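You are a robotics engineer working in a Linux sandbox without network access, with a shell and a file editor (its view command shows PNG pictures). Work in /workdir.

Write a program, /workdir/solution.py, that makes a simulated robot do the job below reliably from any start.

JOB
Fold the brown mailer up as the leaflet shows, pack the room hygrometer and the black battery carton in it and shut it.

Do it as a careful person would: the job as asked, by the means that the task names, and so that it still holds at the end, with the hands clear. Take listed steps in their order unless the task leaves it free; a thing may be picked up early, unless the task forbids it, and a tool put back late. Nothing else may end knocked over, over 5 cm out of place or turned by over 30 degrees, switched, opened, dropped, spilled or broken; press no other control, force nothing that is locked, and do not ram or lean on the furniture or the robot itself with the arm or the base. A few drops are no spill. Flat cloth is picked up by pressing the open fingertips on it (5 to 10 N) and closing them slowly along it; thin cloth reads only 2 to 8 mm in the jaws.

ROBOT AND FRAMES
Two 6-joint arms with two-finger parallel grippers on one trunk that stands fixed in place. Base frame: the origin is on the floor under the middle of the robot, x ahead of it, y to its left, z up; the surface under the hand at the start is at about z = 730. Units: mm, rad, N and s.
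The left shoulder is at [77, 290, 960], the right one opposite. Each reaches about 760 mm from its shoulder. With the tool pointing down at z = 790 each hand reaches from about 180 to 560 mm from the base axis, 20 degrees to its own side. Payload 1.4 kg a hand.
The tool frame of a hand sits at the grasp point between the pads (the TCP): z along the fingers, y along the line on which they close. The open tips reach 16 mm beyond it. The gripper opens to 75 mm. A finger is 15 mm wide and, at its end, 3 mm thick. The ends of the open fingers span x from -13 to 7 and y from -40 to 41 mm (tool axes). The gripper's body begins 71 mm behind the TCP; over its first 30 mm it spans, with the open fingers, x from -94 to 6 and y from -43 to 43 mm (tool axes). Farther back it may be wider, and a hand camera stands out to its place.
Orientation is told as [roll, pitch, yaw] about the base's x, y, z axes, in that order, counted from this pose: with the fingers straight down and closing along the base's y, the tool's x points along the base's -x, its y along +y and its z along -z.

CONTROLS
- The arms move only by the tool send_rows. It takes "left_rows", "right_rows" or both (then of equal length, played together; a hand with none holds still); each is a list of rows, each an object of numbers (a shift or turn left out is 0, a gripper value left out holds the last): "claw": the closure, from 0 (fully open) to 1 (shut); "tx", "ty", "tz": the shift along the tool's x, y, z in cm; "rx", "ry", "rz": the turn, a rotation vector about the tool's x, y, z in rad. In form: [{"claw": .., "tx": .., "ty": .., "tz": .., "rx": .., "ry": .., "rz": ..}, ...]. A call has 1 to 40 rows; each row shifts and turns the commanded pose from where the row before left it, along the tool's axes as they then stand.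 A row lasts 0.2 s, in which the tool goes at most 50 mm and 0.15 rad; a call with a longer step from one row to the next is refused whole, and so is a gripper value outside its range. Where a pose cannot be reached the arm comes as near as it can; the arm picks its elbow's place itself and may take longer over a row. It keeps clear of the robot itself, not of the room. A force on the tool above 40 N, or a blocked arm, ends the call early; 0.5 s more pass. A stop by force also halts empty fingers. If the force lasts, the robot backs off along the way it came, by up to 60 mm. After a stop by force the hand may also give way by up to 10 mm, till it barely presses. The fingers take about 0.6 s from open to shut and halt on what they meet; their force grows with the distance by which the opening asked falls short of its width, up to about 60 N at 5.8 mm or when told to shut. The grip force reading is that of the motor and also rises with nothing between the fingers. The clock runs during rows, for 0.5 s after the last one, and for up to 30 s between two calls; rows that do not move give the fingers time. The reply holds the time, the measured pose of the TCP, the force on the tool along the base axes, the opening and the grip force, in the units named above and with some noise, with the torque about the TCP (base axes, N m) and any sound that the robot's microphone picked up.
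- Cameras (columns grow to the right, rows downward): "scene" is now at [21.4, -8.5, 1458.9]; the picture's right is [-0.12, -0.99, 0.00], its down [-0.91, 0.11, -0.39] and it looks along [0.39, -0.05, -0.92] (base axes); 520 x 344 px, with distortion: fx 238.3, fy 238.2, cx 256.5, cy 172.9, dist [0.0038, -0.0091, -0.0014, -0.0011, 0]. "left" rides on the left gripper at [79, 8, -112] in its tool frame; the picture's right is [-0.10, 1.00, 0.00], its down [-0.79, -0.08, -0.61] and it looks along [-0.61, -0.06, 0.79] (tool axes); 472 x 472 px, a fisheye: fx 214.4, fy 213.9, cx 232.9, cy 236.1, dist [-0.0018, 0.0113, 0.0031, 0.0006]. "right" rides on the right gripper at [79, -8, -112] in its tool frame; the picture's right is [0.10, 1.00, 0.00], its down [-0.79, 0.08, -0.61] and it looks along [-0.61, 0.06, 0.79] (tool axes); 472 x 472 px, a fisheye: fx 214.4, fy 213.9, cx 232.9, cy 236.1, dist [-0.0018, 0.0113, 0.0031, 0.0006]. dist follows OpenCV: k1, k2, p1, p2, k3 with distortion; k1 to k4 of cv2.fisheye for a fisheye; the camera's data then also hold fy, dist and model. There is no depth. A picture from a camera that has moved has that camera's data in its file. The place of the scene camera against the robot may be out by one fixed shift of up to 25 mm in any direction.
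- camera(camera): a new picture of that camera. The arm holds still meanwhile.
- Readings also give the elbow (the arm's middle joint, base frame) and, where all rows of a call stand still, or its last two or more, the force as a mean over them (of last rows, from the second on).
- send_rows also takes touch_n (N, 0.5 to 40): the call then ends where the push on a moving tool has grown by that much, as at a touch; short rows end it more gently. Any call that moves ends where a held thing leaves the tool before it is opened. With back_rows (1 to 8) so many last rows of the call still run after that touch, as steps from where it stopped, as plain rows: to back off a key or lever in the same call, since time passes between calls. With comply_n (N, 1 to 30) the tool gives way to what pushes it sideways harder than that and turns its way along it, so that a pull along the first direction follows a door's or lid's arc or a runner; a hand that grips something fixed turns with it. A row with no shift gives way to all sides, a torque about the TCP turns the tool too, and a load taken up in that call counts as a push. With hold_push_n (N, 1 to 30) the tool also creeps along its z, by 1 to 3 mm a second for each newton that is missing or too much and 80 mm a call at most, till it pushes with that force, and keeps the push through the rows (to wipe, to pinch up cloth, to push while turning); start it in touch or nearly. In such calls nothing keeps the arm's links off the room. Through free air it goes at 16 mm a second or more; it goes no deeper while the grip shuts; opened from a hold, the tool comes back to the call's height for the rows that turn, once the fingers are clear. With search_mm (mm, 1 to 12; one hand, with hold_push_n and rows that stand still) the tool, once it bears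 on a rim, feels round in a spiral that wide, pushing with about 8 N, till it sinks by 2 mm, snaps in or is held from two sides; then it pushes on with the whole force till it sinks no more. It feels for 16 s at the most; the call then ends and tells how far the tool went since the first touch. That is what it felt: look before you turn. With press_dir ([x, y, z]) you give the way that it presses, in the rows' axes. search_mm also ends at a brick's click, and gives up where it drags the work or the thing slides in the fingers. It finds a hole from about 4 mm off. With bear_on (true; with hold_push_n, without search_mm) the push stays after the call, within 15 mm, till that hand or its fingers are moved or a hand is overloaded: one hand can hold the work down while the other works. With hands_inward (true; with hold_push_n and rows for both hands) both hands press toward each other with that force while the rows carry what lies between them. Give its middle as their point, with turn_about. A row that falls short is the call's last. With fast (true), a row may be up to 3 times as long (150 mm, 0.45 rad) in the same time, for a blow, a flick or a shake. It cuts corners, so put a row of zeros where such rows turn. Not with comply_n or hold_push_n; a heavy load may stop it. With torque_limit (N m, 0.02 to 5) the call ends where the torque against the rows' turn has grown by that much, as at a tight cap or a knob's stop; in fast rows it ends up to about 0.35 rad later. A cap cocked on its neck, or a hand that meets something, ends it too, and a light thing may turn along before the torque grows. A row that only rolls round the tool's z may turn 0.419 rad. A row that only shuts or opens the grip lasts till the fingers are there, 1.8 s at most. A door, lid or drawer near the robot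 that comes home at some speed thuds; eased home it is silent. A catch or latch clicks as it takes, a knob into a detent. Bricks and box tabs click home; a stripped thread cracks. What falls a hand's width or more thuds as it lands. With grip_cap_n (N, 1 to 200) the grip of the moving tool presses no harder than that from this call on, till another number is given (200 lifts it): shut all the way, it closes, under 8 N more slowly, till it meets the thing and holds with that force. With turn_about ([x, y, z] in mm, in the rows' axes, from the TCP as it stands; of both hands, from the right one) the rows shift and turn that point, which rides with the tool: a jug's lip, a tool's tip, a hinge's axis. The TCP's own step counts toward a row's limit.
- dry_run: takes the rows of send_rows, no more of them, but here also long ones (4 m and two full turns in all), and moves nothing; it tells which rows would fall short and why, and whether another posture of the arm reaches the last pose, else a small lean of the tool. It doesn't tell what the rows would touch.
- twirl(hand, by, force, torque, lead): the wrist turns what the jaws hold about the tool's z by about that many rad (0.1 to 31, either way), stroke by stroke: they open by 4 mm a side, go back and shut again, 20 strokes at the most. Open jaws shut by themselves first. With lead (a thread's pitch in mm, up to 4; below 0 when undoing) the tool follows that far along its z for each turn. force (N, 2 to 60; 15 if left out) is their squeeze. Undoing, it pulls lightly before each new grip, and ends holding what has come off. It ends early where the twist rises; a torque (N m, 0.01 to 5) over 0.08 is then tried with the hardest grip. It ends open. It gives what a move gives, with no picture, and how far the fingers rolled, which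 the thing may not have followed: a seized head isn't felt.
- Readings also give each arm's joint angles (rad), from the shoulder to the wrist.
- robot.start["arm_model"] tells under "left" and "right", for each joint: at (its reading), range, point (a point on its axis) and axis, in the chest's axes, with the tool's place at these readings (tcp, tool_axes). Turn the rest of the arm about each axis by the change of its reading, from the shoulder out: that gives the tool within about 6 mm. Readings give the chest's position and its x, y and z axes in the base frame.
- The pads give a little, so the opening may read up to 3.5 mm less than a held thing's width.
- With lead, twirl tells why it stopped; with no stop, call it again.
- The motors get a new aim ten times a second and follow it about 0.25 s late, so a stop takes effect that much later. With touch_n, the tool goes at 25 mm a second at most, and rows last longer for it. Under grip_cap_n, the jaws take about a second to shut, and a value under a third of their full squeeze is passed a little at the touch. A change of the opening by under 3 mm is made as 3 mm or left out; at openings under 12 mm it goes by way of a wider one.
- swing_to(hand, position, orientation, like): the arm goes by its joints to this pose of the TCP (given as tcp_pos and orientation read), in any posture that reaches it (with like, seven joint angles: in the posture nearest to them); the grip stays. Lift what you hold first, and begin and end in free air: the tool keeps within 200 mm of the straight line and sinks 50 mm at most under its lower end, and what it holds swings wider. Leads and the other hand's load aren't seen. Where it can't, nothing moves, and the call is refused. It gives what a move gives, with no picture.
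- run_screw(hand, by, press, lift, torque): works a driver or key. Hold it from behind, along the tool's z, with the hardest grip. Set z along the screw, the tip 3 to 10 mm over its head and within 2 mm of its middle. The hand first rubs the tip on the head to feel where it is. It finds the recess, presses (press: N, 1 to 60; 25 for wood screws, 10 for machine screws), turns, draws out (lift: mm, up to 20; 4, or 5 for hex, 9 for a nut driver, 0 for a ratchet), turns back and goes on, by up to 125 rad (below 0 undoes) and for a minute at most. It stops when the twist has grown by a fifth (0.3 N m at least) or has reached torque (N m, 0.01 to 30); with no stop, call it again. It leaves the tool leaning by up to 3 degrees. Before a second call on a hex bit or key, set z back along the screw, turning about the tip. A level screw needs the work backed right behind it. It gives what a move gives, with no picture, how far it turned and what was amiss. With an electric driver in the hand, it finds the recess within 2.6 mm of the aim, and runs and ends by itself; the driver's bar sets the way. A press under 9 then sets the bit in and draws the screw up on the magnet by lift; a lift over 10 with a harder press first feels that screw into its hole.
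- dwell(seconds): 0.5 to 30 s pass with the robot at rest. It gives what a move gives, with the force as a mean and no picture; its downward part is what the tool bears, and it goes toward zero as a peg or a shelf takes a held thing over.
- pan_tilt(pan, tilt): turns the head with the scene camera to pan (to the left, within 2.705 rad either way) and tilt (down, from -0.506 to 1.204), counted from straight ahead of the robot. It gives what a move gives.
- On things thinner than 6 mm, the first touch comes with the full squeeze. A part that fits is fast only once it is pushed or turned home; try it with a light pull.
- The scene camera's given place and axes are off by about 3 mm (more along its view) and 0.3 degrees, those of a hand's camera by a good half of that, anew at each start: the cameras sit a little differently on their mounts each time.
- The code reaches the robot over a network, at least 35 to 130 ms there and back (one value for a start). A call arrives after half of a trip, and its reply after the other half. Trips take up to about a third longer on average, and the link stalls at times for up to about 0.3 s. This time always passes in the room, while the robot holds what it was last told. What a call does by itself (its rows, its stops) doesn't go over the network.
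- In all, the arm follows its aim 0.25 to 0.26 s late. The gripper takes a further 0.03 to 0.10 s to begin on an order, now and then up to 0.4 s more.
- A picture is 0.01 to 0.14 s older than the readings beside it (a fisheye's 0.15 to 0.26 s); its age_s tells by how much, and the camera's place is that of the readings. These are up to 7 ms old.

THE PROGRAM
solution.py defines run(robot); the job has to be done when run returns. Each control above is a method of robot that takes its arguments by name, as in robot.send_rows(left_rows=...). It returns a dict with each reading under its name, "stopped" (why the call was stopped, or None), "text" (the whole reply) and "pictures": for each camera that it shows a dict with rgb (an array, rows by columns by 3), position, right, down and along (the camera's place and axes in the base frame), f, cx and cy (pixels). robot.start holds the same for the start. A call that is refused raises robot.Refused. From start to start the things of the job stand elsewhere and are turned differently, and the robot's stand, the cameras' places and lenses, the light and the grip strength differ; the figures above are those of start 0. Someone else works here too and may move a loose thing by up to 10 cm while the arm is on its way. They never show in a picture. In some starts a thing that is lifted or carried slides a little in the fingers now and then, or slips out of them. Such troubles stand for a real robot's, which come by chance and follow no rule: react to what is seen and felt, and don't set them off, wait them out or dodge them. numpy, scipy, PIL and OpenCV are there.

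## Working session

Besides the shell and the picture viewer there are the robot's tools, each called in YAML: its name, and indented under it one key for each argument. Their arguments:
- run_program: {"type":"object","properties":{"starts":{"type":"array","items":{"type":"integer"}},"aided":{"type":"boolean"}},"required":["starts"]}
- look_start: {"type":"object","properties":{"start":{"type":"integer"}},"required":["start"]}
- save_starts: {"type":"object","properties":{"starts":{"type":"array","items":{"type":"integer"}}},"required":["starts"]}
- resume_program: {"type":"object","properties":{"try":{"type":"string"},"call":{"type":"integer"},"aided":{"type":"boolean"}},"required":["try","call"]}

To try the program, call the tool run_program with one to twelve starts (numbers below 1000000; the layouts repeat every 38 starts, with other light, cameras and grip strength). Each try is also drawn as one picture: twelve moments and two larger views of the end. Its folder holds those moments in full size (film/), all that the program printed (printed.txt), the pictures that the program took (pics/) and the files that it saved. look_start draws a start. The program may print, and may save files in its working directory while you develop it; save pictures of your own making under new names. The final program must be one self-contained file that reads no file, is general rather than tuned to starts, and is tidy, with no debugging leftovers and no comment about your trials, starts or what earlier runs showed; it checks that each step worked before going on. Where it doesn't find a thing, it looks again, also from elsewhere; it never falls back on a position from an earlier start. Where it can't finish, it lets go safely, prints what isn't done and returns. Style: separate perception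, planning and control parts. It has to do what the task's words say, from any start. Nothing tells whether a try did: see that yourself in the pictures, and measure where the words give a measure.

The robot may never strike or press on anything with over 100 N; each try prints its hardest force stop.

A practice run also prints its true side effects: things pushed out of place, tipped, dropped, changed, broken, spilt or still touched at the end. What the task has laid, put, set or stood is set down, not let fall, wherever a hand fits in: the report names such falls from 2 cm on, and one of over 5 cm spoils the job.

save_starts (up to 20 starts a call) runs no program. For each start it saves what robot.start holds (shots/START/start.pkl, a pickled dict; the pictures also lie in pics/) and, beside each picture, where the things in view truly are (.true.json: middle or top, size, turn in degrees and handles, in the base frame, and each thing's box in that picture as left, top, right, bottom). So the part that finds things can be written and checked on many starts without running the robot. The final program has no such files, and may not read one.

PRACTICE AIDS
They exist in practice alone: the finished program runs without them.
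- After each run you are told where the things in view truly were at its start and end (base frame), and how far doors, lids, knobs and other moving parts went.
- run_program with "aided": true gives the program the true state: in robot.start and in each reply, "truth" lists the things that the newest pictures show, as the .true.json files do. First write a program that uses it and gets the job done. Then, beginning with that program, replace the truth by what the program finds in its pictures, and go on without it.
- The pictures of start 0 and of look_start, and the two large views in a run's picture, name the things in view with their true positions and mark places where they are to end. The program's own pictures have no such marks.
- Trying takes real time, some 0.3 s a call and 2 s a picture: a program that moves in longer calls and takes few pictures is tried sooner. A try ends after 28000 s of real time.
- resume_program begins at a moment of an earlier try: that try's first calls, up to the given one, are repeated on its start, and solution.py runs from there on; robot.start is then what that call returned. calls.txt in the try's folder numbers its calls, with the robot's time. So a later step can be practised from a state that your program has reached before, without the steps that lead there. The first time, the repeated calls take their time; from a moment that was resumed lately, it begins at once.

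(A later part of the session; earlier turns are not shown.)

```bash
cd /workdir; wc -l src/*.py; ls runs | tail -15; cat src/g_job.py
```

```text
   172 src/a_geometry.py
   402 src/b_fit.py
   157 src/c_find.py
   395 src/d_plan.py
   176 src/dev.py
   282 src/e_control.py
   614 src/f_steps.py
   209 src/g_job.py
  2407 total
102_start24
103_start12
103_start16
103_start27
103_start29
104_start27
105_start27
106_start12
106_start16
106_start27
106_start29
107_start16
108_start16
109_start16
110_start27
from f_steps import *

# ============================================================================================
# The job: its stages, their checks and the way back from trouble
# ============================================================================================


class Job:
    def __init__(self, rig):
        self.rig, self.done = rig, []
        self.first_hand, self.wall_hand = "left", None

    @property
    def folds(self):
        return self.rig.belief.folds

    def better_place(self, needs):
        """Where the box should go for the next step; None if it lies well enough."""
        table, belief = self.rig.table(), self.rig.belief
        cost, place = needs.best_place(table, belief)
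        near = norm((place - belief.place)[:2]) < 10 and abs(wrapped(place[2] - belief.place[2])) < 3.5
        return None if near or needs.cost_here(table, belief) < cost + 5 else place

    def shift(self, needs, *holders):
        for _ in range(3):
            place = self.better_place(needs)
            if place is None:
                return
            if len(holders) == 1:
                self.rig.park(OTHER[holders[0]])
            carry(self.rig, holders, place)

    def lay_out(self, hand):
        """Drags the blank to where this hand can work on the front wall."""
        for _ in range(8):
            place = self.better_place(pinch_needs(hand))
            if place is None:
                break
            drag(self.rig, *next_drag(self.rig.belief, self.rig.table(), place))
        self.rig.park(OTHER[hand])

    def survey(self):
        rig = self.rig
        rig.park(*SIDE)
        for tilt in (1.1, 0.95, 1.2):
            rig.robot.pan_tilt(pan=0, tilt=tilt)
            rig.overview = rig.picture("scene")
            guesses = blank_guesses(rig.top_view("scene", rig.overview, *WHOLE_TABLE))
            rig.belief.move_to(guesses[0], 25, 4)
            if rig.look("scene", picture=rig.overview, places=guesses):
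                spots = {item: spot_item(rig, "scene", item, picture=rig.overview) for item in (HYGROMETER, CARTON)}
                rig.first_seen = placed(BLANK, rig.belief.place), [item.corners(spot) for item, spot in spots.items() if spot is not None]
                return
        raise Trouble("the mailer was not found")

    def raise_front(self):
        rig = self.rig
        costs = {hand: pinch_needs(hand).best_place(rig.table(), rig.belief)[0] for hand in SIDE}
        hand = self.first_hand = min(costs, key=costs.get)
        for _ in range(6):
            self.lay_out(hand)
            if pinch_front(rig, hand) > 55:
                return
        raise Trouble("the front wall does not stay up")

    def set_front(self):
        rig = self.rig
        if self.folds["F"] < 55:
            self.raise_front()
        hand, goal = self.first_hand, 146
        if self.better_place(ear_needs(OTHER[hand])) is not None:
            rest = hold_front(rig, hand)
            self.shift(ear_needs(OTHER[hand]), hand)
            leave_front(rig, hand, rest)
        pin_blank(rig, OTHER[hand])
        for _ in range(4):
            rest = press_front(rig, hand, goal)
            if rest > UPRIGHT - 3:
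                return let_go(rig, OTHER[hand], 90)
            goal += min(6, (UPRIGHT - 1 - rest) / 0.65)
        raise Trouble("the front wall does not stay upright")

    def fold_ears(self, hand, last):
        rig, holder = self.rig, OTHER[hand]
        rig.park(hand)
        rest = hold_front(rig, holder)
        self.shift(ear_needs(hand), holder)
        for name, fold in (("fe", fold_front_ear), ("be", fold_back_ear)):
            if not any(self.folds[hand[0] + name] > 78 or fold(rig, hand) > 78 for _ in range(3)):
                raise Trouble("an ear does not stay folded")
        self.shift(raise_needs() if last else ear_needs(holder), holder)
        leave_front(rig, holder, rest)

    def first_ears(self):
        self.fold_ears(OTHER[self.first_hand], False)

    def second_ears(self):
        self.fold_ears(self.first_hand, True)

    def first_wall(self):
        rig, hand = self.rig, OTHER[self.first_hand]
        rig.park(OTHER[hand])
        hold_back_ear(rig, hand)
        turn_back(rig, hand)
        while self.folds["B"] < UPRIGHT - 10:
            hand = OTHER[hand]
            hold_back_ear(rig, hand)
            self.shift(roll_needs(), hand, OTHER[hand])
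            let_go(rig, OTHER[hand])
            turn_back(rig, hand)
        clamp_ears(rig, OTHER[hand])
        roll_in(rig, hand)
        self.wall_hand = hand
        leave_wall(rig, hand)
        let_go(rig, OTHER[hand], 100)

    def second_wall(self):
        rig, hand = self.rig, OTHER[self.wall_hand]
        hold_wall(rig, self.wall_hand)
        self.shift(roll_needs(), self.wall_hand)
        roll_in(rig, hand)
        leave_wall(rig, hand)
        self.shift(shut_needs(), self.wall_hand)
        leave_wall(rig, self.wall_hand)

    def pack(self, item):
        rig = self.rig
        for _ in range(5):
            rig.park(*SIDE)
            rig.search()
            spot = find_item(rig, item)
            target = in_box_frame(rig.belief, spot)
            hand = "left" if target[0] < 0 else "right"
            if lies_inside(item, target):
                return
            if abs(target[0]) < HALF_LENGTH and abs(target[1]) < HALF_WIDTH:
                nudge(rig, hand, item, target)
            else:
                put_in(rig, hand, item, pick(rig, hand, item, spot))
        raise Trouble(f"the {item.name} does not lie in the box")

    def pack_hygrometer(self):
        self.pack(HYGROMETER)

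    def pack_carton(self):
        self.pack(CARTON)

    def fold_wings(self):
        rig = self.rig
        rig.park(*SIDE)
        for hand in ("right", "left"):
            hold_lid(rig, OTHER[hand])
            if not any(self.folds[hand[0] + "w"] > 80 or fold_wing(rig, hand) > 80 for _ in range(3)):
                raise Trouble("a wing does not stay folded")
            let_go(rig, OTHER[hand], 80)
            rig.park("left")

    def shut(self):
        rig = self.rig
        hold_wing(rig, "left")
        crease_tuck(rig, "right")
        wedge_tuck(rig, "right")
        leave_wing(rig, "left")
        if close_lid(rig, "right") < 79:
            raise Trouble("the lid does not stay shut")
        rig.park(*SIDE)

    STAGES = [
        (survey, "finding the mailer", []),
        (raise_front, "raising the front wall", ["F"]),
        (set_front, "setting the front wall upright", ["F"]),
        (first_ears, "folding the ears of one side", ["F", "lfe", "lbe", "rfe", "rbe"]),
        (second_ears, "folding the ears of the other side", ["F", "lfe", "lbe", "rfe", "rbe"]),
        (first_wall, "rolling one side wall", ["F", "B", "lo", "ro"]),
        (second_wall, "rolling the other side wall", ["lo", "ro"]),
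        (pack_hygrometer, "packing the hygrometer", ["L"]),
        (pack_carton, "packing the battery carton", ["L"]),
        (fold_wings, "folding the lid's wings", ["L", "lw", "rw"]),
        (shut, "shutting the lid", ["L", "T"]),
    ]

    def attempt(self, stage, title, unsure):
        """Runs a stage; after trouble the hands draw back and it starts again from what is then seen."""
        for again in range(4):
            try:
                if again and unsure:
                    take_stock(self.rig, unsure)
                stage(self)
                return True
            except (Trouble, self.rig.robot.Refused) as trouble:
                self.report(f"Trouble in {title}: {trouble}")
            for hand in sorted(SIDE, key=lambda hand: self.rig.gap(hand) < 12 and self.rig.squeeze(hand) > 20):
                withdraw(self.rig, hand)
        return False

    report = staticmethod(print)

    def run(self):
        for stage, title, unsure in self.STAGES:
            if title not in self.done:
                if not self.attempt(stage, title, unsure):
                    break
                self.done.append(title)
        undone = [title for _, title, _ in self.STAGES if title not in self.done]
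        self.report("Not done: " + "; ".join(undone) if undone else "The mailer is folded, packed and shut.")


def run(robot):
    Job(Rig(robot)).run()
```

```bash
cd /workdir; cat src/f_steps.py | head -420
```

```text
from e_control import *

# ============================================================================================
# Control: the single moves of the job
# ============================================================================================


def grip(rig, hand, thinnest=0.6, thickest=4.5):
    """Shuts the jaws with their full force and checks that they hold card. The gripper ignores small
    changes, so it goes by way of other forces, and at last by way of opening."""
    for caps in ((40,), (7, 40), (), (7, 40)):
        if rig.gap(hand) < thinnest or rig.gap(hand) < thickest and rig.squeeze(hand) > 0.8 * rig.strength:
            break
        if not caps:
            rig.move(hand, Key(gap=thickest + 5, rows=2))
        for cap in caps if rig.gap(hand) < thickest else ():
            rig.move(hand, Key(gap=0), rest=2, grip_cap_n=cap)
        rig.move(hand, Key(gap=0), rest=3, grip_cap_n=200)
    if not thinnest < rig.gap(hand) < thickest:
        raise Trouble(f"the {hand} hand missed its grip")


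def let_go(rig, hand, by=70, gap=40):
    p, axes = rig.aim(hand)
    rig.move(hand, Key(force=NO_FORCE), Key(gap=gap, rows=3), Key(p - axes[:, 2] * by), Key(gap=OPEN, rows=2),
             grip_cap_n=200)


def withdraw(rig, hand):
    """Frees a hand from wherever it is and parks it, by whichever moves work."""
    def release():
        if rig.laden == hand and rig.gap(hand) > 30:
            p = rig.aim(hand, TIP)[0]
            clear = set_down_key(hand, 0, p[2]).p if abs(p[0]) < HALF_LENGTH else at(hand, max(190, abs(p[0])), *p[1:])
            rig.move(hand, Key(clear, tip=TIP))
            set_down(rig, hand, clear)
        let_go(rig, hand, 60, min(OPEN, rig.gap(hand) + (14 if rig.laden == hand else 40)))

    def rise():
        p = rig.aim(hand, TIP)[0]
        rig.move(hand, Key(p + max(20, 110 - p[2]) * UP, force=NO_FORCE, tip=TIP))

    away = norm(read_pose(rig.reply, hand)[0] - PARKED[hand]) > 60
    for step in [release, rise, lambda: rig.park(hand)] * int(away) + [lambda: rig.home(hand)]:
        try:
            step()
        except (Trouble, rig.robot.Refused):
            continue
    rig.laden = None if rig.laden == hand else rig.laden


def fold_choices(name):
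    """The ways in which a fold may lie; a side wall counts as one."""
    if name[1:] != "o":
        return [{name: angle} for angle in (0, 15, 32, 50, 70, 89)]
    states = (0, 0, 0), (20, 5, 5), (48, 10, 10), (50, 48, 20), (50, 48, 52), (50, 36, 68), (12, 12, 62), (90, 82, 98)
    return [side_wall(name, *angles) for angles in states]


def overlook(rig, hand, x, y):
    """Holds a hand's camera high over a spot of the table."""
    box = rig.belief.axes
    rig.move(hand, hover(box.T @ (vec(x, y, 940) - rig.belief.origin), box.T @ TOOL_DOWN, np.zeros(3)), rest=2)


def take_stock(rig, names):
    """Finds the box again and measures these folds afresh, from above."""
    def doubt(name):
        rig.belief.expect(8, **{fold: rig.belief.folds[fold] for fold in fold_choices(name)[0]})

    for name in names:
        doubt(name)
    rig.search()
    for hand, side in SIDE.items():
        overlook(rig, hand, 300, np.clip(rig.belief.place[1] + 110 * side, -200, 200))
        picture = rig.picture(hand)
        for name in names:
            if name[0] != OTHER[hand][0]:
                doubt(name)
                rig.look(hand, [{}, *fold_choices(name)], picture)
        rig.park(hand)


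def measure(rig, hand, name, *angles):
    """The angle of a fold, which should lie near one of these."""
    rig.belief.expect(7, **{name: angles[0]})
    rig.see(hand, [{name: angle} for angle in angles])
    return rig.belief.folds[name]


def drag(rig, grips, place):
    """Slides the flat blank to a place, between two fingertips that stand on the table at its rim."""
    belief, down = rig.belief, -6 * UP
    nooks = {hand: nook for hand, (nook, _) in grips.items()}
    starts = {hand: nook.spot - 20 * nook.way for hand, nook in nooks.items()}
    squeeze = {hand: 3 * unit(nooks[OTHER[hand]].spot - nook.spot) for hand, nook in nooks.items()}
    before = belief.place
    rig.play({hand: [hover(starts[hand] + 70 * UP, axes)] for hand, (_, axes) in grips.items()})
    for hand in SIDE:
        rig.see(hand)
    if norm(belief.place - before) > 25:
        return
    rig.play({hand: [Key(start + 12 * UP, gap=0), Key(start, rows=2), Key(force=down)] for hand, start in starts.items()}, rest=2)
    spots = {hand: nook.spot + rig.where(hand)[0][2] * UP for hand, nook in nooks.items()}
    with suppress(Trouble):
        rig.play({hand: [Key(spots[hand], force=down + squeeze[hand] + 1.5 * nook.way, rows=5),
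                         *slide_keys(belief, place, spots[hand], axes, down + squeeze[hand], 3.4)]
                  for hand, (nook, axes) in grips.items()}, rest=2)
        lags = {hand: (rig.aim(hand)[0] - rig.where(hand)[0]) * vec(1, 1, 0) for hand in SIDE}
        if max(map(norm, lags.values())) > 8:
            rig.play({hand: [Key(rig.aim(hand)[0] + lag, pace=8)] for hand, lag in lags.items()}, rest=2)
    belief.move_to(place, 10, 4)
    ends = {hand: rig.where(hand)[0] * vec(1, 1, 0) - 7 * nook.way for hand, nook in nooks.items()}
    rig.play({hand: [Key(end, force=-2 * UP, rows=3), Key(end + 70 * UP, force=NO_FORCE), Key(gap=OPEN, rows=2)]
              for hand, end in ends.items()})
    for hand in SIDE:
        rig.see(hand)


def carry(rig, hands, place):
    """Slides the box that these hands hold to a place."""
    rig.play({hand: [Key(force=NO_FORCE, rows=2), *slide_keys(rig.belief, place, *rig.aim(hand)),
                     Key(force=rig.force(hand), rows=2)] for hand in hands}, rest=2)
    rig.belief.move_to(place, 6, 3)
    rig.see(hands[0])


def pinch_front(rig, hand):
    """One fingertip pins the blank at the front crease; the other takes the front wall's free edge
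    and levers it up. The first time this only sets the crease; then the wall is gripped and raised."""
    u, angle, lean = -PINCH_U * SIDE[hand], rig.belief.folds["F"], -4
    edge, axes = front_point(u, WALL, angle) * vec(1, 1, 0), pinch_axes(hand, lean)
    gap = WALL * np.cos(rad(angle)) + 5

    def inner(gap):
        return finger(axes, gap, Y, 6)

    rig.approach(hand, hover(edge - 8 * Y + 30 * UP, axes, finger(axes, OPEN, -Y, 6)))
    rig.trim(hand, Key(edge - 8 * Y + 12 * UP, gap=gap, tip=finger(axes, gap, -Y, 6)))
    rig.move(hand, Key(edge - 8 * Y, rows=2), Key(force=-6 * UP, rows=2), Key(edge + 9 * Y, force=5 * Y - 6 * UP, rows=4),
             Key(force=5 * Y - 22 * UP), Key(force=-22 * UP, rows=1))
    while lean < 3 and rig.torque(hand)[0] < -0.1:
        lean += 0.6
        rig.move(hand, Key(axes=pinch_axes(hand, lean)))
    rig.move(hand, Key(gap=0, rows=1), grip_cap_n=7)
    tip, leaning = inner(rig.gap(hand)), pinch_axes(hand, lean + 42)
    pivot = rig.aim(hand, tip)[0]
    rig.move(hand, Key(pivot, pinch_axes(hand, lean + 3), tip=tip, rows=2), rest=0)
    rig.move(hand, Key(pivot, pinch_axes(hand, lean + 10), rows=3), rest=0, grip_cap_n=17)
    rig.move(hand, Key(pivot, leaning, -18 * UP), rest=0)
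    if angle < 9:
        rig.move(hand, Key(pivot, force=-12 * UP, gap=OPEN, tip=inner(OPEN), rows=2), Key(pivot + 20 * UP, force=NO_FORCE),
                 Key(pivot + 45 * UP, pinch_axes(hand, 5)), grip_cap_n=200)
        rig.belief.disturb(12, 2)
        return measure(rig, hand, "F", 12, 0, 24)
    depth = WALL * np.sin(rad(angle)) - 1

    def closing(gap):
        p = front_point(pivot[0], WALL - np.hypot(gap, depth), lean + 45 + deg(np.arctan2(depth, gap)), CARD / 2)
        return Key(p, leaning, -7 * UP, gap, inner(gap), rows=2)

    rig.move(hand, Key(force=-10 * UP, gap=54, tip=inner(54), rows=2))
    rig.move(hand, *map(closing, (42, 30, 20, 12, 6, 0)), rest=8, grip_cap_n=200)
    rig.move(hand, Key(front_point(u, WALL - depth, 105), pinch_axes(hand, 15)),
             Key(front_point(u, WALL - depth, 85), pinch_axes(hand, 0), -2 * UP), Key(gap=50, rows=2),
             Key(front_point(u, 85, 90), force=NO_FORCE), Key(gap=OPEN, rows=1))
    rig.belief.disturb(12, 3)
    return measure(rig, hand, "F", 70, 50, 30, 10)


def hold_front(rig, hand):
    """Holds the blank by its front wall. Returns the angle at which that wall stood by itself."""
    rest = rig.belief.folds["F"]
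    v = front_point(0, WALL / 2, rest)[1]
    above = front_grip(hand, v, 95)
    rig.approach(hand, hover(above.p, above.axes))
    rig.trim(hand, Key(front_grip(hand, v).p, gap=60))
    rig.move(hand, Key(front_grip(hand).p, gap=0, rows=5), rest=3, grip_cap_n=200)
    grip(rig, hand)
    rig.move(hand, Key(force=-8 * UP))
    rig.belief.expect(4, F=89)
    rig.belief.disturb(3, 1)
    return rest


def leave_front(rig, hand, rest):
    p = rig.aim(hand)[0] + (front_point(0, WALL / 2, rest)[1] + HALF_WIDTH) * Y
    rig.move(hand, Key(force=NO_FORCE), Key(p, gap=60, rows=3), Key(p + 70 * UP), Key(gap=OPEN, rows=1))
    rig.belief.disturb(4, 1)
    measure(rig, hand, "F", rest, rest + 6, rest - 6)


def pin_blank(rig, hand):
    key = pin_key(hand)
    rig.approach(hand, hover(key.p + 90 * UP, key.axes))
    rig.trim(hand, Key(key.p + 8 * UP, gap=40), Key(key.p, rows=2), Key(force=-20 * UP), rest=2)


def press_front(rig, hand, goal):
    """Bends the front wall in to an angle while the other hand pins the blank and watches.
    Returns the angle to which the wall springs back."""
    upright, edge = front_push_key(hand, 90), front_point(0, WALL, min(rig.belief.folds["F"], 90))
    start = upright.p + (edge[1] + HALF_WIDTH - 10) * Y
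    rig.approach(hand, hover(start + 40 * UP, upright.axes, upright.tip))
    rig.trim(hand, Key(start), *(front_push_key(hand, *how) for how in ((90, 1), (105, 2), (120, 3), (132, 4), (140, 7))), rest=2)
    rig.belief.disturb(3, 1)
    rig.belief.expect(4, F=138, lfe=-6, rfe=-6)
    rig.look(OTHER[hand])
    low = rig.height(hand) - (goal - rig.belief.folds["F"]) * rad(FRONT_LEVER) * 0.8
    for step in range(1, 10):
        if rig.height(hand) > low + 0.6:
            rig.move(hand, front_push_key(hand, 140 + 2 * step, 7 + 1.5 * step), rest=2)
    rig.move(hand, *(front_push_key(hand, angle) for angle in (130, 115, 100, 85)), Key(start), Key(start + 45 * UP))
    rig.belief.disturb(4, 2)
    rig.belief.expect(8, lfe=-10, rfe=-10)
    return measure(rig, hand, "F", 86, 79)


def tilted(rig, hand, angle, force):
    """The held box tilted about its bottom edge on this hand's side."""
    return turned(*rig.aim(hand), at(hand, HALF_LENGTH, 0, 0), about(-SIDE[hand] * Y, angle), -force * UP)


def reach_under(rig, hand, rim, u, v):
    """The other hand tilts the box while this hand's shut fingers slip under a flap's rim, up to (u, v)."""
    holder = OTHER[hand]
    rig.trim(hand, Key(at(hand, rim + 25, v, 45), gap=0, tip=TIP, rows=3))
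    level = Key(*rig.aim(holder), rig.force(holder))
    rig.move(hand, Key(at(hand, rim + 30, v, 22)), rest=0)
    rig.move(holder, tilted(rig, holder, 9, 3), rest=2)
    rig.move(hand, Key(at(hand, rim + 5, v, 13)), Key(at(hand, u, v, 11)), rest=2)
    rig.move(holder, level)


def fold_front_ear(rig, hand):
    name, folds = hand[0] + "fe", rig.belief.folds
    first = min(folds[name], 90) - 17
    above = front_ear_key(hand, folds, first, height=110)
    rig.approach(hand, hover(above.p, above.axes))
    folds = rig.belief.folds
    rig.move(hand, Key(front_ear_key(hand, folds, first).p, gap=0))
    rig.move(hand, *(front_ear_key(hand, folds, angle, 1) for angle in np.linspace(first + 20, 168, 9)), rest=2)
    rig.move(hand, *(front_ear_key(hand, folds, angle) for angle in (142, 116, 90, 64)))
    rig.move(hand, Key(rig.aim(hand)[0] + at(hand, 15, 0, 80)), Key(gap=OPEN, rows=2))
    return measure(rig, hand, name, 90, 60, 30, 0)


def fold_back_ear(rig, hand):
    """Folds the ear while the back wall still lies flat."""
    name, folds = hand[0] + "be", rig.belief.folds
    start = back_ear_key(hand, folds, max(25, folds[name] - 20))
    if folds[name] < 30:
        rig.approach(hand, hover(at(hand, 188, HALF_WIDTH + 25, 55), start.axes))
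        reach_under(rig, hand, 168, 143, HALF_WIDTH + 25)
    else:
        rig.approach(hand, hover(start.p + at(hand, 45, 0, 40), start.axes))
        rig.trim(hand, Key(start.p + at(hand, 30, 0, 0), gap=0))
    rig.move(hand, start, *(back_ear_key(hand, folds, angle, 1.5) for angle in np.linspace(max(25, folds[name]), 168, 8)),
             back_ear_key(hand, folds, 168, 3), rest=2)
    rig.move(hand, *(back_ear_key(hand, folds, angle) for angle in (140, 115, 90, 65)), Key(at(hand, 135, 90, 100)),
             Key(gap=OPEN, rows=2))
    return measure(rig, hand, name, 88, 60, 30, 0)


def hold_back_ear(rig, hand):
    def above(lean):
        key = back_ear_grip(hand, rig.belief.folds, lean)
        return hover(key.p + 42 * UP, key.axes, key.tip)

    leans = max(-12, rig.belief.folds["B"] - 55) + np.arange(0, 30, 2)
    lean = next((lean for lean in leans if rig.reaches(hand, above(lean), 0.1)), leans[-1])
    rig.approach(hand, above(lean))
    folds, name = rig.belief.folds, hand[0] + "be"
    rig.trim(hand, Key(back_ear_grip(hand, folds, lean).p, gap=50),
             Key(back_ear_grip(hand, {**folds, name: 90}, lean).p, gap=10, rows=4))
    grip(rig, hand)
    rig.move(hand, Key(force=-8 * UP))
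    rig.belief.expect(4, **{name: 91})


def turn_back(rig, hand):
    """Raises the back wall by its held ear, as far toward upright as the arm can go."""
    angle, last, keys = rig.belief.folds["B"], UPRIGHT, []
    for goal in np.linspace(angle, last, int(abs(last - angle) / 5) + 2)[1:]:
        key = back_key(rig, hand, goal)
        key.tip = rig.arms[hand].tip
        if goal > angle + 50 or ease(rig.belief, rig.belief.place, hand, key) < 10:
            break
        keys.append((goal, key))
    if not keys:
        raise Trouble("the back wall is out of reach")
    rig.move(hand, *(key for _, key in keys), rest=2)
    rig.belief.expect(4, B=keys[-1][0])
    rig.belief.disturb(5, 2)


def back_key(rig, hand, angle):
    """The hand that holds a back ear, once it has turned the back wall to this angle."""
    return turned(*rig.aim(hand), HALF_WIDTH * Y, about(X, angle - rig.belief.folds["B"]))


def look_along(rig, hand, guesses=({},)):
    view = side_view(hand)
    rig.approach(hand, view, Key(view.p, view.axes, tip=TIP, pace=35), guesses=guesses)


def clamp_ears(rig, hand):
    """Takes both ears of one side in one grip, with the fingertips standing on the bottom,
    so that the other hand can let go of the back wall."""
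    holder, axes, spot = OTHER[hand], sided(hand, 0, 0, 22), at(hand, 105, 2, CARD)
    rig.belief.expect(3, F=rig.belief.folds["F"])
    look_along(rig, hand)
    for _ in range(3):
        if abs(rig.belief.folds["B"] - UPRIGHT) > 1.2:
            rig.move(holder, back_key(rig, holder, UPRIGHT), rest=2)
            rig.belief.disturb(1, 0.5)
            measure(rig, hand, "B", UPRIGHT)
    rig.approach(hand, hover(spot + 15 * UP - 85 * axes[:, 2], axes))
    rig.trim(hand, Key(spot + 12 * UP, gap=40), rest=2)
    rig.look(hand)
    rig.trim(hand, Key(spot + 5 * UP, gap=16, rows=3), Key(spot, force=-4 * UP, rows=2), rest=2)
    grip(rig, hand, thickest=7)
    rig.move(hand, Key(force=-10 * UP))
    let_go(rig, holder)
    check_back(rig, holder)


def check_back(rig, hand):
    rig.belief.expect(3, F=rig.belief.folds["F"], B=UPRIGHT)
    look_along(rig, hand, [{}, {"B": 70}, {"B": 48}])
    if rig.belief.folds["B"] < 84:
        raise Trouble("the back wall slipped in the grip")


def lift_outer_wall(rig, hand):
    """Sets the lowest crease of a side wall whose other creases are bent already."""
    name = hand[0] + "o"
    reach_under(rig, hand, 195, 150, -8)
    keys = [push_on(name, {}, angle, *at(hand, 150, -8, 0)[:2]) for angle in (25, 45, 65, 80, 92)]
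    rig.move(hand, *(Key(p, force=5 * way) for p, way in keys), rest=4)
    rig.move(hand, Key(at(hand, 200, -8, 25), force=NO_FORCE))
    rig.belief.expect(8, **{name: 48})


def roll_wall(rig, hand):
    """Rolls a side wall over the ears, from however it lies, while the other hand holds the box down."""
    def watch():
        rig.approach(hand, hover(at(hand, 260, -8, 55), roll_key(hand, 0).axes))
        return vec(*(rig.belief.folds[name] for name in side_wall(hand, 0, 0, 0)))

    holder, rest = OTHER[hand], watch()
    if rest[0] < 35 and rest[1:].sum() > 45:
        lift_outer_wall(rig, hand)
        rest = watch()
    if rest.sum() < 25:
        rest = np.zeros(3)
        reach_under(rig, hand, 240, 215, -8)
    else:
        start = roll_key(hand, 0, rest)
        rig.trim(hand, Key(start.p + at(hand, 45, 0, 0) - 10 * unit(start.force), gap=start.gap, tip=start.tip),
                 Key(start.p - 10 * unit(start.force)))
    level = Key(*rig.aim(holder), rig.force(holder))
    rig.move(holder, tilted(rig, holder, -3, 10))
    for angles in ((20, 40, 60), (80, 100, 120), (140, 155, 170), (185, 200), (215, 230), (245, 260)):
        rig.belief.expect(5, **rolled_folds(hand, angles[-1], rest))
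        rig.move(hand, *(roll_key(hand, angle, rest) for angle in angles))
    rig.move(holder, level)


def seat_wall(rig, hand):
    """Squeezes the rolled wall flat, then strokes it down in a light grip until its tabs click into the bottom."""
    clicks = rig.clicks
    rig.move(hand, Key(at(hand, 100, -8, 18), wall_grip(hand).axes, NO_FORCE, 28, TIP, rows=2))
    for _ in range(4):
        for _ in range(4):
            rig.move(hand, Key(force=NO_FORCE), Key(gap=22, rows=2), wall_grip(hand, z=18), Key(gap=0, rows=4), rest=3, grip_cap_n=200)
            if rig.gap(hand) < 10.5:
                break
        rig.move(hand, Key(rig.where(hand)[0]), rest=3, grip_cap_n=7)
        for _ in range(3):
            if rig.squeeze(hand) > 20 and rig.clicks == clicks:
                rig.move(hand, Key(gap=14, rows=2), Key(gap=0), rest=5, grip_cap_n=9)
        for force in (8, 14, 19):
            if rig.clicks == clicks:
                rig.move(hand, Key(force=-force * UP), rest=3)
        if rig.clicks > clicks:
            return rig.belief.expect(3, **side_wall(hand, 90, 82, 98))
    raise Trouble(f"the {hand} wall did not click in")


def roll_in(rig, hand, tries=3):
    """Rolls and seats a side wall. After trouble the other hand holds on while this one starts again."""
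    try:
        roll_wall(rig, hand)
        seat_wall(rig, hand)
    except Trouble:
        withdraw(rig, hand)
        rig.belief.expect(9, **{name: 0.57 * rig.belief.folds[name] for name in side_wall(hand, 0, 0, 0)})
        if tries == 1:
            raise
        check_back(rig, hand)
        roll_in(rig, hand, tries - 1)


def hold_wall(rig, hand):
    key = wall_grip(hand)
    rig.approach(hand, hover(key.p - 95 * key.axes[:, 2], key.axes))
    rig.trim(hand, Key(key.p, gap=36), Key(gap=0, rows=3), rest=3, grip_cap_n=200)
    grip(rig, hand, 5, 12)
    rig.move(hand, Key(force=-8 * UP))


def leave_wall(rig, hand):
    rig.move(hand, Key(force=NO_FORCE), Key(gap=40, rows=4), wall_grip(hand, z=110), Key(gap=OPEN), rest=2, grip_cap_n=200)
    rig.belief.disturb(3, 1)
    rig.see(hand)


def spot_item(rig, name, item, near=None, picture=None):
    """Looks for an item with a camera, on the whole table or near a spot (x, y, yaw)."""
```

```bash
cd /workdir; sed -n 420,620p src/f_steps.py
```

```text
    """Looks for an item with a camera, on the whole table or near a spot (x, y, yaw)."""
    height, picture = item.size[2], picture or rig.picture(name)
    if near is None:
        corner, cell, shape = (*WHOLE_TABLE[0][:2], height), *WHOLE_TABLE[1:]
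    else:
        corner, cell, shape = (*(near[:2] - 150), height), 2, (150, 150)
    top = rig.top_view(name, picture, corner, cell, shape)
    spot = item.find(top, range(-180, 180, 10))
    return spot if spot is None else item.find(top, spot[2] + np.arange(-8, 9, 2))


def find_item(rig, item):
    """Looks for an item from the head, then from the hands over the box and the table."""
    for pan in (0, 0.3, -0.3):
        rig.robot.pan_tilt(pan=pan, tilt=1.1)
        spot = spot_item(rig, "scene", item)
        if spot is not None:
            return spot
    for y in (rig.belief.place[1], 230, -230, 400, -400):
        hand = "left" if y > 0 else "right"
        overlook(rig, hand, 300, y)
        spot = spot_item(rig, hand, item, vec(400, y, 0))
        rig.park(hand)
        if spot is not None:
            return spot
    raise Trouble(f"the {item.name} was not found")


def in_box_frame(belief, spot):
    return vec(*(belief.axes.T @ (vec(*spot[:2], TABLE_Z) - belief.origin))[:2], spot[2] - belief.place[2])


def pick(rig, hand, item, spot):
    """Picks an item up from a spot on the table. Returns the hand's outward lean."""
    target = in_box_frame(rig.belief, spot)
    spin, out, width = grasp_choice(rig.belief, hand, item, target)

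    def above(height):
        return hover(vec(*target[:2], height), grasp_axes(hand, target[2] + spin, out))

    for height in (90, 40, 40, 40):
        rig.move(hand, above(height))
        rig.trim(hand)
        seen = spot_item(rig, hand, item, spot)
        if seen is None or norm((seen - spot)[:2]) > 30 or abs(wrapped(seen[2] - spot[2])) > 30:
            raise Trouble(f"the {item.name} is not where it was")
        spot, target = seen, in_box_frame(rig.belief, seen)
        if height < 50 and norm((rig.where(hand)[0] - target)[:2]) < 7:
            break
    rig.move(hand, above(30), Key(above(2).p, pace=10), Key(force=-4 * UP), rest=2)
    floor = vec(*target[:2], rig.where(hand)[0][2])
    if floor[2] > 12:
        raise Trouble(f"a finger came down on the {item.name}")
    rig.move(hand, Key(floor + 2 * UP, force=NO_FORCE))
    rig.move(hand, Key(gap=0), rest=6, grip_cap_n=12)
    rig.laden = hand
    rig.move(hand, Key(floor + 35 * UP, pace=10), carrying=True)
    if abs(rig.gap(hand) - width) > 6:
        raise Trouble(f"the {item.name} was missed")
    return out


def put_in(rig, hand, item, out):
    """Carries the held item low over the table, lifts it over the side wall and sets it down."""
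    above, p = set_down_key(hand, out, 84, item.size[1]), rig.aim(hand)[0]
    p = p + rig.belief.axes.T @ X * max(0, 320 - (rig.belief.origin + rig.belief.axes @ p)[0])
    rig.move(hand, Key(p), Key(p, above.axes, swing=True), Key(at(hand, 200, above.p[1], 35)),
             Key(at(hand, 175, above.p[1], 84)), carrying=True)
    rig.look(hand)
    rig.trim(hand, above, carrying=True)
    set_down(rig, hand, above.p)
    rig.move(hand, above, Key(gap=OPEN), grip_cap_n=200)


def set_down(rig, hand, above):
    """Lowers the held item till it stands, then loosens the jaws."""
    floor = above * vec(1, 1, 0)
    rig.move(hand, Key(floor + 20 * UP), Key(floor + 4 * UP, pace=8), Key(force=-4 * UP), rest=2, carrying=True)
    rig.move(hand, Key(rig.where(hand)[0], force=NO_FORCE), Key(gap=rig.gap(hand) + 12, rows=3), rest=2)
    rig.laden = None


def nudge(rig, hand, item, spot):
    """Slides an item that lies in the box away from the walls, under the shut fingertips."""
    start = vec(*np.clip(spot[:2], (-80, -42), (80, 42)), CARD + item.size[2])
    way, axes = set_down_key(hand, 0, 0, item.size[1]).p - vec(*spot[:2], 0), sided(hand, 90, 5)
    rig.approach(hand, Key(start + 75 * UP), hover(at(hand, 220, -10, 110), axes))
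    rig.trim(hand, Key(gap=0, rows=3), Key(start + 8 * UP), Key(start, pace=4), Key(force=-4 * UP),
             Key(start + way, force=2 * unit(way) - 4 * UP, pace=5), rest=3)
    rig.move(hand, Key(force=NO_FORCE), Key(start + way + 75 * UP), Key(gap=OPEN))


def hold_lid(rig, hand):
    key = lid_grip(hand, rig.belief.folds)
    rig.approach(hand, hover(key.p - 105 * key.axes[:, 2], key.axes))
    rig.trim(hand, lid_grip(hand, rig.belief.folds), Key(gap=0, rows=4), rest=2, grip_cap_n=200)
    grip(rig, hand)
    rig.move(hand, Key(force=-10 * UP))


def fold_wing(rig, hand):
    """Folds a wing right onto the lid, which the other hand holds; it springs back to square.
    The fingertip aims a little ahead of where it has got to, and pushes the harder the more it lags."""
    name, start = hand[0] + "w", wing_key(hand, rig.belief.folds, -25)
    rig.approach(hand, hover(start.p - 70 * start.axes[:, 2], start.axes))
    folds, angle, force = rig.belief.folds, -10, 3.0
    rig.trim(hand, Key(gap=0, rows=3), wing_key(hand, folds, -25))
    for _ in range(24):
        goal = min(angle + 22, 180)
        rig.move(hand, wing_key(hand, folds, goal, force))
        angle = wing_angle(hand, folds, rig.where(hand)[0])
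        force = np.clip(force + 0.08 * (goal - angle), 0, 13)
        if angle > 165:
            rig.move(hand, wing_key(hand, folds, 180, 6), rest=2)
            break
    rig.move(hand, *(wing_key(hand, folds, back) for back in (140, 115, 90, 65) if back < angle), Key(at(hand, 150, 10, 210)),
             Key(gap=OPEN, rows=2))
    rig.belief.disturb(4, 2)
    rig.belief.expect(4, **{name: 94, "L": folds["L"] + 1})
    if rig.see(hand, [{}, {name: 75}]).support(name) < 0.3:
        rig.belief.expect(8, **{name: 50})
    return rig.belief.folds[name]


def hold_wing(rig, hand):
    """Holds the box and its lid by a wing."""
    rig.approach(hand, wing_hover(hand, rig.belief.folds), wing_hover(hand, rig.belief.folds, 110))
    rig.trim(hand, Key(wing_grip(hand, rig.belief.folds).p, gap=40), Key(gap=0, rows=4), rest=2, grip_cap_n=200)
    grip(rig, hand)
    rig.move(hand, Key(force=-8 * UP))
    rig.belief.expect(3, **{hand[0] + "w": 91})
    rig.belief.disturb(3, 2)


def leave_wing(rig, hand):
    folds = rig.belief.folds
    rig.move(hand, Key(force=NO_FORCE), Key(gap=50, rows=4), Key(wing_hover(hand, folds).p), Key(wing_hover(hand, folds, 150).p))
    rig.park(hand)


def lid_angle(belief):
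    return belief.folds["L"] + belief.folds["B"] - 90


def crease_tuck(rig, hand):
    """Takes the tuck flap by its faces and bends it forward, while the other hand holds the box."""
    def key(tuck, gap=0.0):
        return crease_key(hand, lid_angle(rig.belief), tuck, gap)

    first = rig.belief.folds["T"]
    start = key(first, OPEN)
    rig.approach(hand, hover(start.p - 45 * start.axes[:, 2], start.axes, start.tip))
    rig.trim(hand, key(first, 40), key(first, 20), key(first, 10), key(first), rest=3, grip_cap_n=200)
    grip(rig, hand)
    keys = [key(tuck) for tuck in range(int(first) + 6, 96, 6) if rig.reaches(hand, key(tuck))]
    rig.move(hand, *keys, rest=3)
    rig.move(hand, *keys[:5:-1])
    let_go(rig, hand)
    rig.belief.expect(8, T=42)


def wedge_tuck(rig, hand):
    """Presses the tuck flap under with one fingertip till the other finger backs the lid."""
    def landing(height):
        key = wedge_key(hand, lid_angle(rig.belief), rig.belief.folds["T"], 0, OPEN)
        return hover(key.p + height * UP, key.axes, key.tip)

    rig.approach(hand, landing(30), Key(rig.aim(hand)[0] + 45 * UP))
    lid, first = lid_angle(rig.belief), rig.belief.folds["T"]
    rig.trim(hand, Key(landing(0).p, pace=10))
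    for share in (0.1, 0.2, 0.35, 0.5, 0.65, 0.8, 0.9, 1):
        tuck = first + share * (120 - first)
        rig.follow(hand, wedge_key(hand, lid, tuck, -12 * share, np.interp(tuck, (70, 120), (30, 0)),
                                   np.interp(share, (0, 0.3), (0, 3))))
    rig.follow(hand, wedge_key(hand, lid, 120, -12, 0, 3), rest=3)
    rig.belief.expect(5, L=lid, T=117)


def close_lid(rig, hand):
    """Swings the wedged lid down till the tuck flap is behind the front wall, then presses it home."""
    rig.arms[hand].bias *= 0.4
    rig.move(hand, *(wedge_key(hand, lid, 120, lid - 26, 0, 2) for lid in (13, 20, 27, 34, 41, 48, 55, 62, 68, 74)), rest=2)
    axes, gap = rig.aim(hand)[1], rig.gap(hand)
    p = rig.aim(hand, finger(axes, gap, UP))[0]
    rig.move(hand, *(Key(p, about(X, lean) @ sided(hand, 90, 25), -3 * UP, gap + wider, finger(axes, gap + wider, UP), rows=2)
                     for lean, wider in ((42, 0), (35, 0), (28, 3), (21, 7), (14, 14), (8, 24))))
    rig.move(hand, Key(p * vec(1, 1, 0) - 4 * Y + 68 * UP, force=-5 * UP, pace=5), rest=2)
    rig.move(hand, Key(force=-12 * UP), rest=3)
    height = rig.where(hand)[0][2]
    rig.move(hand, Key(force=NO_FORCE), Key(vec(p[0], p[1], 150), gap=OPEN), rest=3)
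    if height > 82:
        raise Trouble("the lid does not go down")
    rig.belief.disturb(10, 3)
    rig.belief.expect(5, T=90)
    return measure(rig, hand, "L", 90, 75, 55, 35)
```

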